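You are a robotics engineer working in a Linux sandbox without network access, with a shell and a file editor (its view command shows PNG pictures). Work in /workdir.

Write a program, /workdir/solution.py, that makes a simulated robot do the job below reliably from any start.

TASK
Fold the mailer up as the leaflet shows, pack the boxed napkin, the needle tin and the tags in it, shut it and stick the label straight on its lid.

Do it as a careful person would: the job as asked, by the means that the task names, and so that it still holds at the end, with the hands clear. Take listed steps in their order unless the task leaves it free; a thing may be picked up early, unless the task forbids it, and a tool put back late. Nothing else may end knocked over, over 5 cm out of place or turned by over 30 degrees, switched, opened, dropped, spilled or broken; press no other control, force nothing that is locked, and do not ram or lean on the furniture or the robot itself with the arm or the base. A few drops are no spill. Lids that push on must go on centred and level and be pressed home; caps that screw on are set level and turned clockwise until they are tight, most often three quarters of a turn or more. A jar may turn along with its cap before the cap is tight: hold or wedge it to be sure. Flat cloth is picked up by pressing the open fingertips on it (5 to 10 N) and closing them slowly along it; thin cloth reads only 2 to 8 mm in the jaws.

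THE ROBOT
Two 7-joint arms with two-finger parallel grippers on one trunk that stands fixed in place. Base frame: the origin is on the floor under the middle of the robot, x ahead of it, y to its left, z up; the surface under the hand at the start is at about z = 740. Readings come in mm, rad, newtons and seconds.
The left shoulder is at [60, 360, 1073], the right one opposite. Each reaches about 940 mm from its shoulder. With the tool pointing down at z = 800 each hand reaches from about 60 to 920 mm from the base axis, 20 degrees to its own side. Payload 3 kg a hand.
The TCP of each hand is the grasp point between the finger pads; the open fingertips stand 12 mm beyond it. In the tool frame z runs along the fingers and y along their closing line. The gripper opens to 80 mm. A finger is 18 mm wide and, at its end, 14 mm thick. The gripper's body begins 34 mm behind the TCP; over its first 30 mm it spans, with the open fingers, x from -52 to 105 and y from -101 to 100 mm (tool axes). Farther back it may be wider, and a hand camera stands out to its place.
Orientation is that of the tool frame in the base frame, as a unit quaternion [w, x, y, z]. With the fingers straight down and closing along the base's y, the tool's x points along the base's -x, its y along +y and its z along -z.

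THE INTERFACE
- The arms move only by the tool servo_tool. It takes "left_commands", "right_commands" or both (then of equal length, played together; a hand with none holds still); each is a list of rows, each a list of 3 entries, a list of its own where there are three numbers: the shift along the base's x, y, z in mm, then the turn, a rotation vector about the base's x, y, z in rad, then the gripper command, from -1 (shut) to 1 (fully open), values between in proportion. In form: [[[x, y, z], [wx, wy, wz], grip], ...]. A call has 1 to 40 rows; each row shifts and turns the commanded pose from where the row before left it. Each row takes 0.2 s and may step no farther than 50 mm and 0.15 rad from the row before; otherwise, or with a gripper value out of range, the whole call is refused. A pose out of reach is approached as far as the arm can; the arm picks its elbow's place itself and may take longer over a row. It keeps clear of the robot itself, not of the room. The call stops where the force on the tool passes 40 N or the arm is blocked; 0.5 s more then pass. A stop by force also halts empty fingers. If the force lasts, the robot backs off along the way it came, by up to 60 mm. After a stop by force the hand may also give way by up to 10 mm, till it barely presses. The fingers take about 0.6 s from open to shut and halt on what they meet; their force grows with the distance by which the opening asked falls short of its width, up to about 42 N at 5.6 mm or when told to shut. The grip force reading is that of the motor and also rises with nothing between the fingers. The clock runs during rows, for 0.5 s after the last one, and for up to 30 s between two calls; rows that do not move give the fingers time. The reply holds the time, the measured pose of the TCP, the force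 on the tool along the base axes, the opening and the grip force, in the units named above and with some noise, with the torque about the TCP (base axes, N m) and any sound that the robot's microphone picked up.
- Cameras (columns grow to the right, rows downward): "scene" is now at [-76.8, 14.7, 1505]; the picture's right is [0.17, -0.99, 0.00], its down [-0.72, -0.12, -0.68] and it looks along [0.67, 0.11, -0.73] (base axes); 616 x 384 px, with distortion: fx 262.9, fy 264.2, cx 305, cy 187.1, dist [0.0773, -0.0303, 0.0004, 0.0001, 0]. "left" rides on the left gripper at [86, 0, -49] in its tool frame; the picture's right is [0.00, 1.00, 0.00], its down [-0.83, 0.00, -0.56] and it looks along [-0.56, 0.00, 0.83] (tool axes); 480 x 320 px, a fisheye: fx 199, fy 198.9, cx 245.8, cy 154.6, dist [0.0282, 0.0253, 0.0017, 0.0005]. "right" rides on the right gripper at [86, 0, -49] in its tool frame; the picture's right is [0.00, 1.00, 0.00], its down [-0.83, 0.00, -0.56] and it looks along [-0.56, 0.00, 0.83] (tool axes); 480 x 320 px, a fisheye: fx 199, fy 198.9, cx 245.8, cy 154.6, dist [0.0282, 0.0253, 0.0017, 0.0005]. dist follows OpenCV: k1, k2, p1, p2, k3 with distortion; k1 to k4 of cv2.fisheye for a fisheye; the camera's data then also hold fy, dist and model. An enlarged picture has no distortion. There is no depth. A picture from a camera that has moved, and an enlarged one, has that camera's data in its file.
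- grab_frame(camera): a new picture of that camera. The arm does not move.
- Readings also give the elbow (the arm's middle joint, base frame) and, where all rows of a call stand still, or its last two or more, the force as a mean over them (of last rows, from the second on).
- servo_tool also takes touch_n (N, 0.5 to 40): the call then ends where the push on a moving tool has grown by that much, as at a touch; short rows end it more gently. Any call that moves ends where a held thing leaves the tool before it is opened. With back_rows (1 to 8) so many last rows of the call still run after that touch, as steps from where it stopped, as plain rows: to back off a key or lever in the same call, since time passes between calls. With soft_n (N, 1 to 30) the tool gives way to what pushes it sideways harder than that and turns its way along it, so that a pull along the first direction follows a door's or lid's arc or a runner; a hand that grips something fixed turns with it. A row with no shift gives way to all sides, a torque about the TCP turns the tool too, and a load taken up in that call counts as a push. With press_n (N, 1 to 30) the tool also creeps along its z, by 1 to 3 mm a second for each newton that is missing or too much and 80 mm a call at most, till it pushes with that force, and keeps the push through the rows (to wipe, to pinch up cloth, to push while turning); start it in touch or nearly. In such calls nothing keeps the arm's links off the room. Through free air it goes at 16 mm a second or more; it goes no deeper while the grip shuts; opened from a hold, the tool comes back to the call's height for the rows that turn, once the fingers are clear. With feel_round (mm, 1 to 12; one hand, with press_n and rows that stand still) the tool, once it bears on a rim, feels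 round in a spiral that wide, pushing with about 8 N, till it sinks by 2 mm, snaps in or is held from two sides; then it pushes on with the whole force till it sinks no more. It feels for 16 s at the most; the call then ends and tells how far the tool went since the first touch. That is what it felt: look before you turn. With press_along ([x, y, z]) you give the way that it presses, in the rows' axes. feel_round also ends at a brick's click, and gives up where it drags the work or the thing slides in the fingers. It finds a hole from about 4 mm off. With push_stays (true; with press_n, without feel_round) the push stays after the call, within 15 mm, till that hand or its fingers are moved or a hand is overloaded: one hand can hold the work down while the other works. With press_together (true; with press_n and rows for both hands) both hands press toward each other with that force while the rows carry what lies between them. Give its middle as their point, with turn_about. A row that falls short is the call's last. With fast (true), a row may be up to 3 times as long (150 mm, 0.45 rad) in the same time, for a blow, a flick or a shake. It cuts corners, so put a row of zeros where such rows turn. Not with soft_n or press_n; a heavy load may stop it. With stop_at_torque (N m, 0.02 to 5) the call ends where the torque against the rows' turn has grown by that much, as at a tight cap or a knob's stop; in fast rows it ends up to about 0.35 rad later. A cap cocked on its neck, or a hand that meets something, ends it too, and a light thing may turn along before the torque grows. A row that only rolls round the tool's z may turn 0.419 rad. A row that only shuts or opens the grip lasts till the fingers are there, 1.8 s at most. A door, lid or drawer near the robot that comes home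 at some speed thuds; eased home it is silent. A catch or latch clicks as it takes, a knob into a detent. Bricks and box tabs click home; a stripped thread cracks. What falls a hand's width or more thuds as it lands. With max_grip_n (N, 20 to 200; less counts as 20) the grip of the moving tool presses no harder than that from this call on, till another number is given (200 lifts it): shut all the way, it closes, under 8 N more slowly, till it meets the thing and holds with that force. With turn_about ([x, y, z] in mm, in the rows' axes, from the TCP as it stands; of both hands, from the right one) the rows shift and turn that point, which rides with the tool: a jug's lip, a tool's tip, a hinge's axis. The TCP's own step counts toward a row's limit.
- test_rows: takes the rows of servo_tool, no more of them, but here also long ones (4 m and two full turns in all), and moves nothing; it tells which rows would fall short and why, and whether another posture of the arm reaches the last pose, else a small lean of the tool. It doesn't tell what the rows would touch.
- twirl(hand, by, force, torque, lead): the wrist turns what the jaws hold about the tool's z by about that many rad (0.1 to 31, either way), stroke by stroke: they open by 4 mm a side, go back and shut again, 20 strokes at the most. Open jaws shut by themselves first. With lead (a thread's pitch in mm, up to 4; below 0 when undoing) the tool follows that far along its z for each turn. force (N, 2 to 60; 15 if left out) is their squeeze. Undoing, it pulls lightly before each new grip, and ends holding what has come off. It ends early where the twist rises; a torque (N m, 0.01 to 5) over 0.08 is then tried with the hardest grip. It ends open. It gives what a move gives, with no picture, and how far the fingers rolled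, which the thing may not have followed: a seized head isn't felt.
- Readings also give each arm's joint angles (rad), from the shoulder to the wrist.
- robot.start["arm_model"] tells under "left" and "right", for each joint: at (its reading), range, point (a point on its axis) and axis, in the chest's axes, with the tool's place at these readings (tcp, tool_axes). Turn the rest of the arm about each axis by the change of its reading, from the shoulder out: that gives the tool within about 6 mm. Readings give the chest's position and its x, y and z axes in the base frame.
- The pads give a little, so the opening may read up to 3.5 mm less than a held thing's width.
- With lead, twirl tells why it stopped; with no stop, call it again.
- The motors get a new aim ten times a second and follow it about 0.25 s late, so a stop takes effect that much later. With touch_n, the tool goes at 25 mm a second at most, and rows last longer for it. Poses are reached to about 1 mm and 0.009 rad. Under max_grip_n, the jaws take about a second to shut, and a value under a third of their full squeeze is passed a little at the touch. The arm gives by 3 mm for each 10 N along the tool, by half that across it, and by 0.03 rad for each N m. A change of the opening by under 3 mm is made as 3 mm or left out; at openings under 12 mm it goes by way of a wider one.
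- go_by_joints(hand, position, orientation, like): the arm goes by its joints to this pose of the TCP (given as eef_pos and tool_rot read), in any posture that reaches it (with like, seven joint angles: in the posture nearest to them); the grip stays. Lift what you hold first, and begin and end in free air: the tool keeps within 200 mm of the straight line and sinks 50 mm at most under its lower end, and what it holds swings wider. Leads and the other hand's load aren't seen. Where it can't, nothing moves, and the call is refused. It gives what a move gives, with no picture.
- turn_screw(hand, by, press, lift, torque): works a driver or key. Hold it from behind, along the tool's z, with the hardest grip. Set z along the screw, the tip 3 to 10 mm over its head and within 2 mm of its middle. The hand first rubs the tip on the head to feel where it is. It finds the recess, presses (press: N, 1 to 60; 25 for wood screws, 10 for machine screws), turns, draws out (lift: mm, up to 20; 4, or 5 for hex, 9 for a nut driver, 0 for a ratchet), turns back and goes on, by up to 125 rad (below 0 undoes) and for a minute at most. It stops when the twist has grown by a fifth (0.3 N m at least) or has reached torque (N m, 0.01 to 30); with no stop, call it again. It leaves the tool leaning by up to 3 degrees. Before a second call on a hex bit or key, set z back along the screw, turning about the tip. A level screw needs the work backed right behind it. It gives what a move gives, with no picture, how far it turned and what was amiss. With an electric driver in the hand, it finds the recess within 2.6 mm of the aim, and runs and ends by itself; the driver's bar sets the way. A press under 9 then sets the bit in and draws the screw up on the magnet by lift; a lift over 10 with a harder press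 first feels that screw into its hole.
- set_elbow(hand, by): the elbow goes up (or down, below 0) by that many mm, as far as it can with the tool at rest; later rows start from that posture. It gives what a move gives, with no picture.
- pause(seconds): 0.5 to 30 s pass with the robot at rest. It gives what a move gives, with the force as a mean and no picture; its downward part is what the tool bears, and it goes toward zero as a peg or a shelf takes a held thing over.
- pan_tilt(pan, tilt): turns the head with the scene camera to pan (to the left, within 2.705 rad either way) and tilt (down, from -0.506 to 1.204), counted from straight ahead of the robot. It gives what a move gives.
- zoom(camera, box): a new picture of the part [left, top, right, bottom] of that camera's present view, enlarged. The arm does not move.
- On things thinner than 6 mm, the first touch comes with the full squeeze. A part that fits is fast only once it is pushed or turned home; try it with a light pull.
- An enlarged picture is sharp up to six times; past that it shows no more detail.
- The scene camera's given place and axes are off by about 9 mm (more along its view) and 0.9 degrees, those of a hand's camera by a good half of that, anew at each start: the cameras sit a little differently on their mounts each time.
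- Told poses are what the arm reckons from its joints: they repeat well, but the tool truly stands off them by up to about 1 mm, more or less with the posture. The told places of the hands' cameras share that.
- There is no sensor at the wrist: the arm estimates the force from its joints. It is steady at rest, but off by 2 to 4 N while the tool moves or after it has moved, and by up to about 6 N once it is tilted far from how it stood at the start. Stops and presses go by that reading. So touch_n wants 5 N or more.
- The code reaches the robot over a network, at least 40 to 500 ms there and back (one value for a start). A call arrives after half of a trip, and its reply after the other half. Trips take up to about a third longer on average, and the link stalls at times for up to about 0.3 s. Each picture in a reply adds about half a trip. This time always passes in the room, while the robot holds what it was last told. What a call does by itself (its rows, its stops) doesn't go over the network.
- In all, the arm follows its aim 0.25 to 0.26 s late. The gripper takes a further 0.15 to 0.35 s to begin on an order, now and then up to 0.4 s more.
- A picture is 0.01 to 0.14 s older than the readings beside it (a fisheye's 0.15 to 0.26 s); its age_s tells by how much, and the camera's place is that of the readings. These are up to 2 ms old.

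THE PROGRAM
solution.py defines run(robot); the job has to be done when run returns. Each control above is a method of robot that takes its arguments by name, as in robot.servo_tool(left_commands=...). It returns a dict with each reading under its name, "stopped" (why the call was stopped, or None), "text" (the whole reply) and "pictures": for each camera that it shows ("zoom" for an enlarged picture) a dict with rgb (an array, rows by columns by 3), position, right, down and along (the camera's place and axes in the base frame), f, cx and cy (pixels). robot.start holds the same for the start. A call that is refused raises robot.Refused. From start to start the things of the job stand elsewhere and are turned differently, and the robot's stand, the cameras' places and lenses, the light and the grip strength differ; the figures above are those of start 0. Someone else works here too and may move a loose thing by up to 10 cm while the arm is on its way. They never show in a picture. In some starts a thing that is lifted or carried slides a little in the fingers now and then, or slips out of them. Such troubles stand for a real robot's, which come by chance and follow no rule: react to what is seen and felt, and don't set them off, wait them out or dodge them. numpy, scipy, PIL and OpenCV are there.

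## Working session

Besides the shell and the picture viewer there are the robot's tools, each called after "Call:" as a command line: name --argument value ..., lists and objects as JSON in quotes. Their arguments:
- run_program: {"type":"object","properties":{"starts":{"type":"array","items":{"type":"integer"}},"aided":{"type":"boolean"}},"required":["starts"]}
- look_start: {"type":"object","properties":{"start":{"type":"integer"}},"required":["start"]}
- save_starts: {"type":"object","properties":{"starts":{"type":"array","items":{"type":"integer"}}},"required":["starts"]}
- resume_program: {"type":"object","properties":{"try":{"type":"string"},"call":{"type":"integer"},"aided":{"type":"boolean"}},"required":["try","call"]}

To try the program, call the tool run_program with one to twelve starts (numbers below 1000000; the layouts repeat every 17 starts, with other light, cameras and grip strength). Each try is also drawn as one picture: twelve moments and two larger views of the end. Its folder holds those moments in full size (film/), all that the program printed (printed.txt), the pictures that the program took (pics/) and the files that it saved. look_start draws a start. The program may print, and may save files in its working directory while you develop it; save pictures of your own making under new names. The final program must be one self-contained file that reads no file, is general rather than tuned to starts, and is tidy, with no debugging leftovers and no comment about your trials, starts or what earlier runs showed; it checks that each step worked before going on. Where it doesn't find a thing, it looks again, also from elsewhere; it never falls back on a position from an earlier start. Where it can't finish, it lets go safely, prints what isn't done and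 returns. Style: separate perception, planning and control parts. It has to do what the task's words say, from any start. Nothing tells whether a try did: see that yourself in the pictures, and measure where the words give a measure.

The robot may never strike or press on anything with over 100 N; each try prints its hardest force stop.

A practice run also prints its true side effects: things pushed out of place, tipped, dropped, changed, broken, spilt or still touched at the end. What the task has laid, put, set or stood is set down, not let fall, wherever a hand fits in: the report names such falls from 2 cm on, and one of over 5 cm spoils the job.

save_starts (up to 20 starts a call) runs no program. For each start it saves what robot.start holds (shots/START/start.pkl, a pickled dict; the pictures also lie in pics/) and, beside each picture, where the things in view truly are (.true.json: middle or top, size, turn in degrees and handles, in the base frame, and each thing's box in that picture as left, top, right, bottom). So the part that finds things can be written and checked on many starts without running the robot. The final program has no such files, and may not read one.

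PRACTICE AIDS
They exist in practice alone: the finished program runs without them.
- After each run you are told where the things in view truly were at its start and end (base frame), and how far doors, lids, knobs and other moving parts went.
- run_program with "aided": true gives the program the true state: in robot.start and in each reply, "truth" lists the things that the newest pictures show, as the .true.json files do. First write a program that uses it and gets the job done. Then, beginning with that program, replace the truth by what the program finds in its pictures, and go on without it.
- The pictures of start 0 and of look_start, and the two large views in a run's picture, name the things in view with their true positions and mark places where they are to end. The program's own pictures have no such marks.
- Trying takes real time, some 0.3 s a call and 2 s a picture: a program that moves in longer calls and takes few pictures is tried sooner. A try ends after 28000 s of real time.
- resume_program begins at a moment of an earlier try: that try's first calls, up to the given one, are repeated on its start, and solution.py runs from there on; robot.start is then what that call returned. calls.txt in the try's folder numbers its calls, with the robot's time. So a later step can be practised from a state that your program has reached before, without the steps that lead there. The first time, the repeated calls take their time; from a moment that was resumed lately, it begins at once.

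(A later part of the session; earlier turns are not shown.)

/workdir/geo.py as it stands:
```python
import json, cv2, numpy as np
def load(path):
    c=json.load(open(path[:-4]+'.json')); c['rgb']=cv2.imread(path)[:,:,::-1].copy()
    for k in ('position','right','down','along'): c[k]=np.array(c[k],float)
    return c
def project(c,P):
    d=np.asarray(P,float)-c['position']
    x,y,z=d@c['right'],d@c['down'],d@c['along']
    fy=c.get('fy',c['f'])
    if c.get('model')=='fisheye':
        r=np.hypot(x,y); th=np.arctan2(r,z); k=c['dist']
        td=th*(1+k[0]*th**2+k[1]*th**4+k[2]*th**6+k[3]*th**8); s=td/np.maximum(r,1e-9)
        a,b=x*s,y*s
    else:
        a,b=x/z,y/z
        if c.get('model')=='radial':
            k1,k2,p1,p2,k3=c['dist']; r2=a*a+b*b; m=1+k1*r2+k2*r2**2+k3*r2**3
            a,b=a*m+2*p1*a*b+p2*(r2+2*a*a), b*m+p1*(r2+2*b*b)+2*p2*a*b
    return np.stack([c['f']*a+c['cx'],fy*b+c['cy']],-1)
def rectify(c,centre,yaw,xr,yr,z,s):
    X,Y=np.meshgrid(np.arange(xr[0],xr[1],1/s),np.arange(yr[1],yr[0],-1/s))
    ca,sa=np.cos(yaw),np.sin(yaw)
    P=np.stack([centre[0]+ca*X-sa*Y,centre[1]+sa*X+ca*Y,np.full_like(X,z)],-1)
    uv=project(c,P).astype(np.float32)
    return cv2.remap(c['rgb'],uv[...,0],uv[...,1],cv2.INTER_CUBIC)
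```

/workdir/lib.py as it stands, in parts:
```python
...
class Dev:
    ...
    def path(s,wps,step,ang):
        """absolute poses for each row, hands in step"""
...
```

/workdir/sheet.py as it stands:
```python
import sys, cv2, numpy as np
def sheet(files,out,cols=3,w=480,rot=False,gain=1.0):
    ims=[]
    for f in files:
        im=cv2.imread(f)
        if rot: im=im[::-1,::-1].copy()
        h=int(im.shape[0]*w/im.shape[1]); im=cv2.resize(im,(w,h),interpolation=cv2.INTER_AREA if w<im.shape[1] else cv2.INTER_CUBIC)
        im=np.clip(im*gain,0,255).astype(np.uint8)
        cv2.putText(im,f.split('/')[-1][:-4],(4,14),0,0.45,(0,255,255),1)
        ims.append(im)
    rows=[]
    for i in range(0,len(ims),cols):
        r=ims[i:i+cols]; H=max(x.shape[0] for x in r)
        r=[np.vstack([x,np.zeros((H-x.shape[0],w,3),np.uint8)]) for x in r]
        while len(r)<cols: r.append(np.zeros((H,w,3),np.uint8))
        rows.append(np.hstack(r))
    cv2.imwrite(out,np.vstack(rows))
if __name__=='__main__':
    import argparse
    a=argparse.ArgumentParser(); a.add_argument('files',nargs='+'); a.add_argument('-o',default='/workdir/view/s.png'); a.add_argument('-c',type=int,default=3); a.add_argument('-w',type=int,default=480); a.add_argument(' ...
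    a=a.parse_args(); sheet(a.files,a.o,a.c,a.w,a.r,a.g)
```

```bash
cd /workdir; ls runs | tail -5; python3 -c "
import pickle,numpy as np
s=pickle.load(open('shots/0/start.pkl','rb'))
print(s.keys())
print(s['arm_model'])
print({k:(v if k!='rgb' else v.shape) for k,v in s['pictures']['left'].items()})
"; python3 -c "
import json
for t in json.load(open('/workdir/shots/0/pics/000_scene.true.json')): print(t)
" | cut -c1-330 | head -50
```

```text
075_start13
076_start13
077_start13
078_start13
079_start13
dict_keys(['stopped', 'text', 'time', 'left_eef_pos', 'left_tool_rot', 'left_ft_force', 'left_wrist_torque', 'left_grip_width', 'left_finger_force', 'left_joint angles', 'left_elbow', 'right_eef_pos', 'right_tool_rot', 'right_ft_force', 'right_wrist_torque', 'right_grip_width', 'right_finger_force', 'right_joint angles', 'right_elbow', 'chest position', 'chest axes', 'head pan, tilt', 'pictures', 'arm_model'])
{'left': {'at': [0.00785, -0.01431, -0.00332, 2.22215, 0.00017, 0.93375, 0.00471], 'range': [[-2.86234, 2.86234], [-1.72788, 1.72788], [-2.86234, 2.86234], [0.10472, 3.03687], [-2.86234, 2.86234], [-0.57596, 3.12414], [-3.64774, 2.07694]], 'point': [[60.0, 360.0, 0.0], [60.0, 360.0, 0.0], [55.5, 360.0, 316.0], [137.9, 359.7, 317.2], [495.7, 358.0, 155.1], [495.7, 358.0, 155.1], [583.7, 357.6, 48.1]], 'axis': [[0.0, 0.0, -1.0], [0.0078, 1.0, 0.0], [0.0144, -0.0001, -0.9999], [0.0045, 1.0, 0.0], [-0.8039, 0.0036, 0.5948], [0.0044, 1.0, -0.0002], [0.0, 0.0002, 1.0]], 'slides': [False, False, False, False, False, False, False], 'tcp': [583.7, 357.6, -51.9], 'tool_axes': [[-1.0, -0.0002, 0.0], [-0.0002, 1.0, -0.0002], [0.0, -0.0002, -1.0]]}, 'right': {'at': [0.20979, -0.01274, 0.07522, 2.04134, 0.00279, 1.11387, 0.28484], 'range': [[-2.86234, 2.86234], [-1.72788, 1.72788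], [-2.86234, 2.86234], [0.10472, 3.03687], [-2.86234, 2.86234], [-0.57596, 3.12414], [-3.64774, 2.07694]], 'point': [[60.0, -360.0, 0.0], [60.0, -360.0, 0.0], [56.1, -360.8, 316.0], [135.2, -337.6, 317.0], [500.8, -230.6, 221.3], [500.8, -230.6, 221.3], [585.1, -205.8, 114.2]], 'axis': [[0.0, 0.0, 1.0], [-0.2083, 0.9781, 0.0], [-0.0125, -0.0027, 0.9999], [-0.2813, 0.9596, -0.001], [0.8609, 0.2519, -0.442], [-0.2801, 0.96, 0.0016], [-0.0012, 0.0013, -1.0]], 'slides': [False, False, False, False, False, False, False], 'tcp': [585.0, -205.7, 14.2], 'tool_axes': [[-1.0, 0.001, 0.0012], [0.001, 1.0, 0.0013], [-0.0012, 0.0013, -1.0]]}}
{'position': array([ 496.6,  358.2, 1070.3]), 'right': array([-8.e-04,  1.e+00,  6.e-04]), 'down': array([8.272e-01, 4.000e-04, 5.618e-01]), 'along': array([ 0.5618,  0.0009, -0.8272]), 'f': 199.0, 'cx': 245.8, 'cy': 154.6, 'fy': 198.9, 'dist': array([0.0282, 0.0253, 0.0017, 0.0005]), 'model': 'fisheye', 'age_s': 0.182, 'rgb': (320, 480, 3)}
time_s
things
```

View /workdir/start0/pics/000_scene.png

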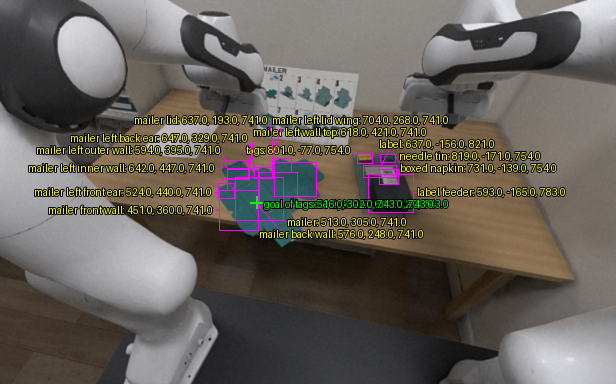

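```bash
cd /workdir; ls runs/079_start13 runs/079_start13/pics | head -30; for r in runs/*; do n=$(ls $r/pics/*left.png $r/pics/*right.png 2>/dev/null | wc -l); [ $n -gt 2 ] && echo -n "$r:$n "; done; echo; python3 -c "
import json
for t in json.load(open('/workdir/shots/0/pics/000_scene.true.json'))['things']: print(t)
" | cut -c1-300 | sed -n '1,4p;17,30p'; python3 sheet.py shots/{0,3,9,12}/pics/000_left.png shots/{0,9}/pics/000_right.png -w 480 -c 3
```

```text
runs/079_start13:
calls.txt
film
film.png
pics
printed.txt
solution.py

runs/079_start13/pics:
418_scene.json
418_scene.png
426_zoom.json
426_zoom.png
429_zoom.json
429_zoom.png
432_zoom.json
432_zoom.png
435_zoom.json
435_zoom.png
438_zoom.json
438_zoom.png
443_zoom.json
443_zoom.png
480_left.json
480_left.png
481_left.json
481_left.png
482_zoom.json
482_zoom.png
484_zoom.json
runs/002_start7:5 runs/003_start7:5 runs/004_start10:3 runs/005_start10:4 runs/006_start10:5 runs/007_start10:3 runs/008_start10:4 runs/009_start10:4 runs/010_start10:4 runs/012_start13:3 runs/013_start13:3 runs/015_start14:3 runs/022_start13:3 runs/023_start13:3 runs/028_start13:3 runs/035_start13:5 runs/036_start13:7 runs/068_start13:4 runs/071_start13:12 runs/072_start13:11 runs/075_start13:3 
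{'name': 'mailer', 'centre': [513.0, 305.0, 741.0], 'size': [176.0, 103.0, 3.0], 'yaw': -132.0, 'tilt': 0, 'foot_top_z': [740.0, 743.0], 'box': [235, 177, 283, 220]}
{'name': 'boxed napkin', 'centre': [731.0, -139.0, 754.0], 'size': [120.0, 50.0, 16.0], 'yaw': 103.0, 'tilt': 0, 'foot_top_z': [746.0, 762.0], 'box': [363, 165, 396, 177]}
{'name': 'mailer inside', 'top': [516.0, 302.0, 743.0], 'size': [132.0, 76.0], 'yaw': -132.0}
{'name': 'needle tin', 'centre': [819.0, -171.0, 754.0], 'size': [55.0, 33.0, 16.0], 'yaw': 96.0, 'tilt': 0, 'foot_top_z': [746.0, 762.0], 'box': [380, 154, 395, 162]}
```

View /workdir/view/s.png

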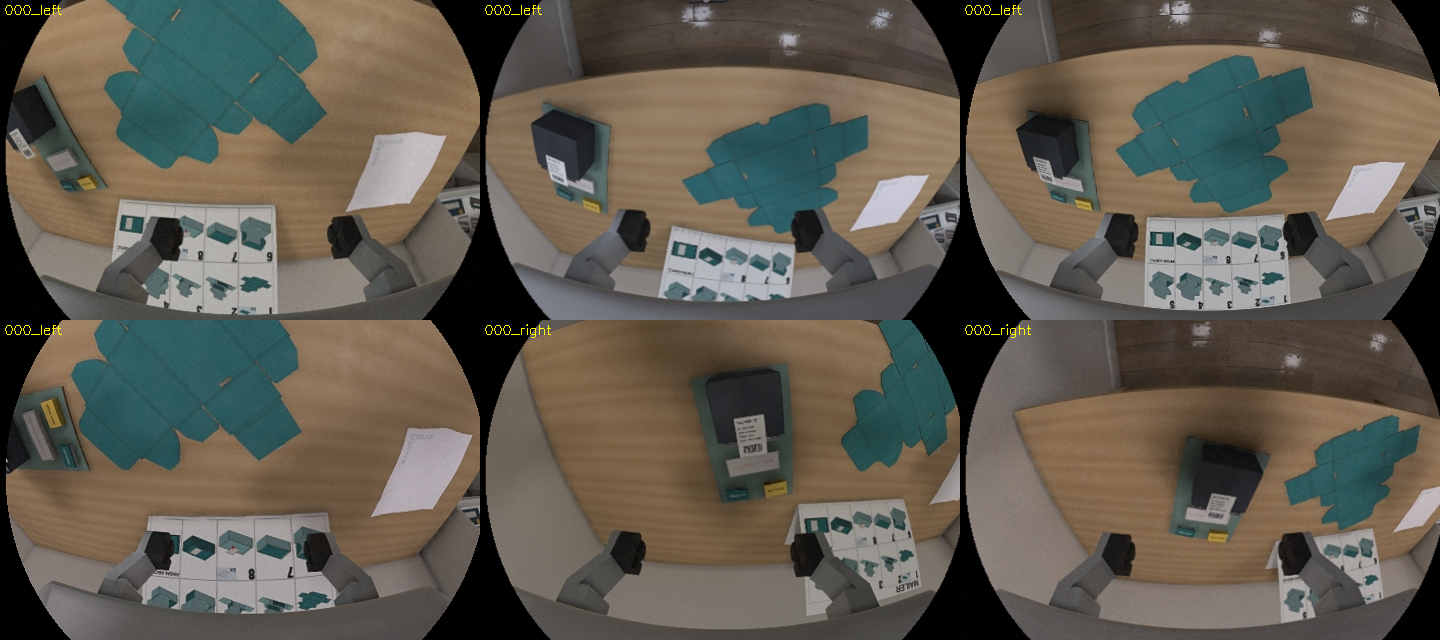

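```bash
cd /workdir; cat > /tmp/td.py <<'E'
import sys; sys.path.insert(0,'/workdir')
from geo import *
ims=[]
for s in (16,10,9,8,14,12):
    c=load(f'/workdir/shots/{s}/pics/000_scene.png'); im=rectify(c,(0,0),-np.pi/2,(-800,600),(200,1100),740,0.35)[:,:,::-1].copy()
    im=np.clip(im*1.3,0,255).astype(np.uint8)
    for x in range(300,1100,100): cv2.putText(im,str(x),(0,int((1100-x)*.35)+4),0,.3,(0,255,255),1)
    for y in range(-400,800,200): cv2.putText(im,'|'+str(y),(int((800-y)*.35)-2,310),0,.3,(0,255,255),1)
    cv2.putText(im,str(s),(450,20),0,.6,(0,255,255),1); ims.append(im)
cv2.imwrite('/workdir/view/s.png',np.vstack([np.hstack(ims[:3]),np.hstack(ims[3:])]))
E
python3 /tmp/td.py; python3 -c "
import json
for t in json.load(open('/workdir/shots/16/pics/000_scene.true.json'))['things']:
  if not t['name'].startswith('mailer ') or 'lid' == t['name'][-3:]: print(t)
" | cut -c1-330
```

```text
{'name': 'mailer', 'centre': [473.0, 327.0, 741.0], 'size': [176.0, 103.0, 3.0], 'yaw': -77.0, 'tilt': 0, 'foot_top_z': [740.0, 743.0], 'box': [208, 177, 263, 206]}
{'name': 'boxed napkin', 'centre': [489.0, -129.0, 754.0], 'size': [120.0, 50.0, 16.0], 'yaw': -113.0, 'tilt': 0, 'foot_top_z': [746.0, 762.0], 'box': [353, 184, 395, 212]}
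{'name': 'needle tin', 'centre': [437.0, -51.0, 754.0], 'size': [55.0, 33.0, 16.0], 'yaw': -120.0, 'tilt': 0, 'foot_top_z': [746.0, 762.0], 'box': [339, 200, 359, 218]}
{'name': 'tags', 'centre': [396.0, -138.0, 754.0], 'size': [55.0, 38.0, 16.0], 'yaw': -111.0, 'tilt': 0, 'foot_top_z': [746.0, 762.0], 'box': [367, 214, 389, 233]}
{'name': 'label', 'centre': [575.0, -170.0, 821.0], 'size': [50.0, 75.0, 0.0], 'yaw': -115.0, 'tilt': 0, 'foot_top_z': [820.0, 822.0], 'box': [378, 155, 402, 176]}
{'name': 'label feeder', 'centre': [616.0, -189.0, 783.0], 'size': [120.0, 118.0, 75.0], 'yaw': -115.0, 'tilt': 0, 'foot_top_z': [746.0, 821.0], 'box': [369, 140, 419, 188]}
{'name': 'order board', 'centre': [529.0, -148.0, 743.0], 'size': [190.0, 320.0, 6.0], 'yaw': -115.0, 'tilt': 0, 'foot_top_z': [740.0, 746.0], 'box': [331, 151, 424, 242]}
```

View /workdir/view/s.png

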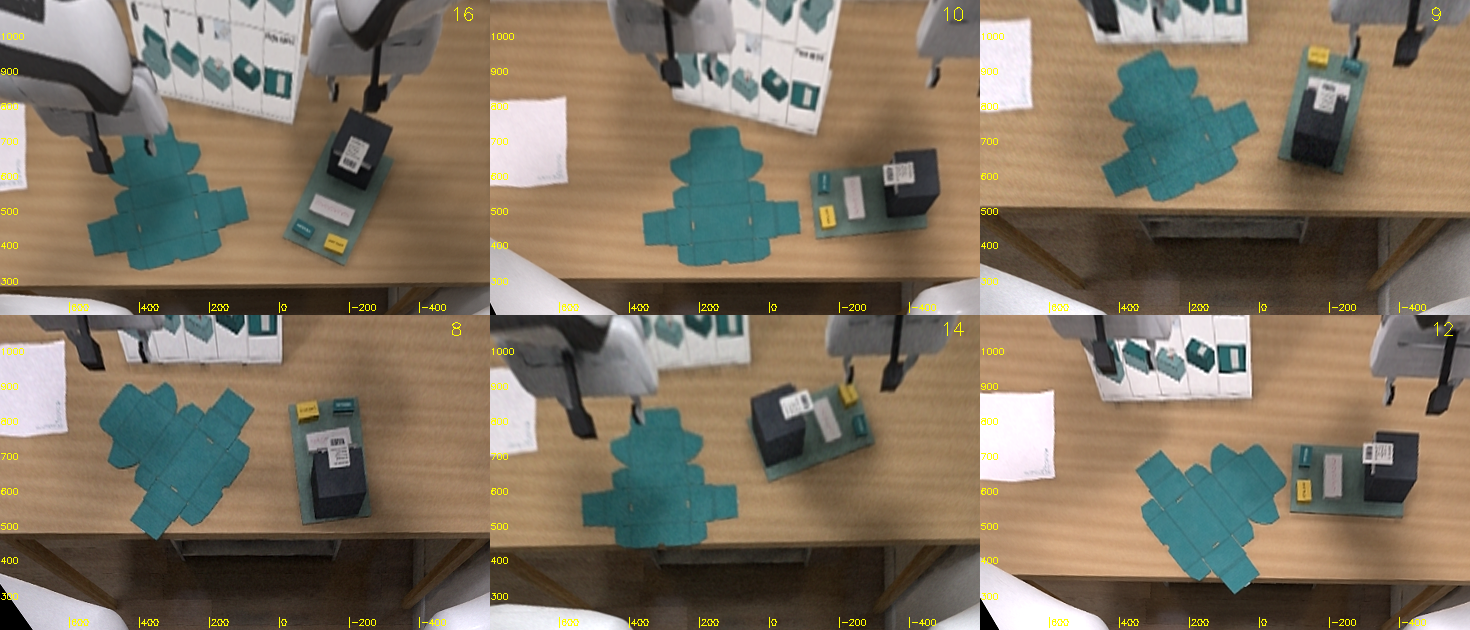

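```bash
cd /workdir; cat > /tmp/col.py <<'E'
import sys; sys.path.insert(0,'/workdir')
from geo import *
import json
def med(c,P):
    uv=project(c,P); H,W=c['rgb'].shape[:2]; ok=(uv[:,0]>2)&(uv[:,0]<W-3)&(uv[:,1]>2)&(uv[:,1]<H-3)
    if ok.sum()<3: return None
    return np.median(c['rgb'][uv[ok,1].round().astype(int),uv[ok,0].round().astype(int)].astype(float),0)
def grid(c,yaw,xs,ys,z):
    X,Y=np.meshgrid(xs,ys); a=np.radians(yaw); return np.stack([c[0]+np.cos(a)*X-np.sin(a)*Y,c[1]+np.sin(a)*X+np.cos(a)*Y,X*0+z],-1).reshape(-1,3)
L=np.linspace; out={}
for s in range(17):
    T={t['name']:t for t in json.load(open(f'shots/{s}/pics/000_scene.true.json'))['things']}
    m=T['mailer']; b=T['order board']
    for cam in ('scene','left','right'):
        c=load(f'shots/{s}/pics/000_{cam}.png')
        for n,P in (('teal',grid(m['centre'],m['yaw'],L(-70,70,9),L(-40,150,9),743)),('wood',grid(m['centre'],m['yaw'],np.r_[L(-200,-160,4),L(160,200,4)],L(90,200,9),740)),
          ('board',grid(b['centre'],b['yaw'],[-82,-78,78,82],L(-90,20,9),746)),('feeder',grid(b['centre'],b['yaw'],L(-40,40,5),L(100,140,5),821)),('label',grid(b['centre'],b['yaw'],L(-18,18,5),L(45,80,5),821)),
          ('napkin',grid(b['centre'],b['yaw'],L(-45,45,9),L(-58,-32,5),762)),('tin',grid(b['centre'],b['yaw'],L(-65,-31,7),L(-133,-117,5),762)),('tags',grid(b['centre'],b['yaw'],L(31,65,7),L(-133,-117,5),762))):
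            if (cam=='left' and n not in('teal','wood')) or (cam=='right' and n in('teal','wood')): continue
            v=med(c,P)
            if v is not None: out.setdefault((n,cam),[]).append([((v[1]+v[2])/2-v[0])/v.sum(),((v[0]+v[1])/2-v[2])/v.sum(),v.mean()])
for k in sorted(out):
    a=np.array(out[k]); print(k,len(a),*[np.percentile(a[:,i],[0,12,50,88,100]).round(2 if i<2 else 0) for i in range(3)])
E
python3 /tmp/col.py; cat > /tmp/o.py <<'E'
import sys; sys.path.insert(0,'/workdir')
from geo import *
c=load('/workdir/shots/9/pics/000_left.png')
im=rectify(c,(664,215),np.radians(-65),(-250,250),(-140,300),743,2)
cv2.imwrite('/workdir/view/s.png',np.clip(im[:,:,::-1]*1.4,0,255).astype(np.uint8))
E
python3 /tmp/o.py
```

```text
Traceback (most recent call last):
  File "/tmp/col.py", line 13, in <module>
    m=T['mailer']; b=T['order board']
                     ~^^^^^^^^^^^^^^^
KeyError: 'order board'
```

```bash
cd /workdir; sed -i "s|T={t\['name'\]:t for t in json.load(open(f'shots/{s}/pics/000_scene.true.json'))\['things'\]}|T={t['name']:t for k in ('left','right','scene') for t in json.load(open(f'shots/{s}/pics/000_{k}.true.json'))['things']}|; s|b=T\['order board'\]|b=T['label feeder']; a=np.radians(b['yaw']); b=dict(centre=[b['centre'][0]+96*np.sin(a),b['centre'][1]-96*np.cos(a)],yaw=b['yaw'])|" /tmp/col.py; python3 /tmp/col.py; python3 - <<'E'
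import json
for s in range(17):
    T={t['name']:t for k in ('left','right','scene') for t in json.load(open(f'/workdir/shots/{s}/pics/000_{k}.true.json'))['things']}
    print(s,[n for n in T if not n.startswith('mailer') and n not in('boxed napkin','needle tin','tags','label','label feeder')],end='; ')
E
```

```text
0 []; 1 ['order board']; 2 ['order board']; 3 []; 4 []; 5 ['order board']; 6 ['order board']; 7 []; 8 ['order board']; 9 []; 10 []; 11 ['order board']; 12 ['order board']; 13 ['order board']; 14 ['order board']; 15 []; 16 ['order board']; Traceback (most recent call last):
  File "/tmp/col.py", line 13, in <module>
    m=T['mailer']; b=T['label feeder']; a=np.radians(b['yaw']); b=dict(centre=[b['centre'][0]+96*np.sin(a),b['centre'][1]-96*np.cos(a)],yaw=b['yaw'])
                     ~^^^^^^^^^^^^^^^^
KeyError: 'label feeder'
```

```bash
cd /workdir; python3 - <<'E'
import json
for s in range(17):
    T={t['name']:t for k in ('left','right','scene') for t in json.load(open(f'/workdir/shots/{s}/pics/000_{k}.true.json'))['things']}
    m=[n for n in ('boxed napkin','needle tin','tags','label','label feeder') if n not in T]
    if m: print(s,m)
E
sed -i "s|b=T\['label feeder'\]; a=np.radians(b\['yaw'\]); b=dict(centre=\[b\['centre'\]\[0\]+96\*np.sin(a),b\['centre'\]\[1\]-96\*np.cos(a)\]|b=T['label']; a=np.radians(b['yaw']); b=dict(centre=[b['centre'][0]+50*np.sin(a),b['centre'][1]-50*np.cos(a)]|" /tmp/col.py; python3 /tmp/col.py
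```

```text
3 ['label feeder']
7 ['label feeder']
('board', 'right') 17 [0.02 0.03 0.05 0.06 0.07] [-0.03 -0.03 -0.01  0.01  0.02] [50. 60. 68. 86. 90.]
('board', 'scene') 17 [-0.09 -0.05  0.03  0.06  0.07] [-0.02 -0.02  0.01  0.07  0.09] [56. 59. 68. 87. 90.]
('feeder', 'right') 17 [0.01 0.02 0.03 0.05 0.07] [-0.07 -0.07 -0.04 -0.03 -0.01] [30. 34. 39. 53. 56.]
('feeder', 'scene') 17 [-0.03  0.02  0.03  0.05  0.07] [-0.08 -0.06 -0.04 -0.03  0.02] [31. 32. 40. 48. 85.]
('label', 'right') 17 [-0.02 -0.02 -0.01  0.01  0.03] [-0.02 -0.01  0.01  0.02  0.02] [ 98. 108. 128. 171. 175.]
('label', 'scene') 17 [-0.04 -0.02 -0.01  0.01  0.04] [-0.06 -0.01  0.    0.01  0.02] [ 25.  72. 122. 151. 164.]
('napkin', 'right') 17 [-0.03 -0.03 -0.02 -0.    0.02] [-0.02 -0.01  0.01  0.02  0.03] [ 85. 100. 119. 155. 160.]
('napkin', 'scene') 17 [-0.03 -0.03 -0.02 -0.    0.02] [-0.01 -0.    0.01  0.02  0.02] [ 62.  96. 112. 147. 153.]
('tags', 'right') 17 [-0.21 -0.2  -0.19 -0.14  0.03] [-0.03  0.19  0.25  0.27  0.28] [ 66.  77. 101. 120. 141.]
('tags', 'scene') 17 [-0.2  -0.18 -0.17 -0.11  0.04] [-0.01  0.15  0.24  0.25  0.26] [ 42.  63.  87. 121. 127.]
('teal', 'left') 17 [0.18 0.2  0.22 0.23 0.26] [-0.17 -0.14 -0.12 -0.1  -0.08] [ 56.  63.  75.  85. 102.]
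('teal', 'scene') 17 [0.2  0.2  0.21 0.22 0.24] [-0.14 -0.13 -0.12 -0.11 -0.1 ] [54. 58. 69. 79. 94.]
('tin', 'right') 16 [0.   0.12 0.18 0.2  0.21] [-0.14 -0.12 -0.1  -0.05  0.02] [37. 42. 58. 83. 87.]
('tin', 'scene') 17 [0.   0.04 0.16 0.19 0.2 ] [-0.11 -0.1  -0.09 -0.01  0.03] [ 33.  40.  57.  73. 102.]
('wood', 'left') 17 [-0.15 -0.13 -0.12 -0.1  -0.05] [0.07 0.1  0.12 0.13 0.15] [ 68.  91. 102. 118. 132.]
('wood', 'scene') 17 [-0.14 -0.13 -0.12 -0.1  -0.08] [0.08 0.11 0.12 0.13 0.13] [ 72.  79.  99. 114. 129.]
```

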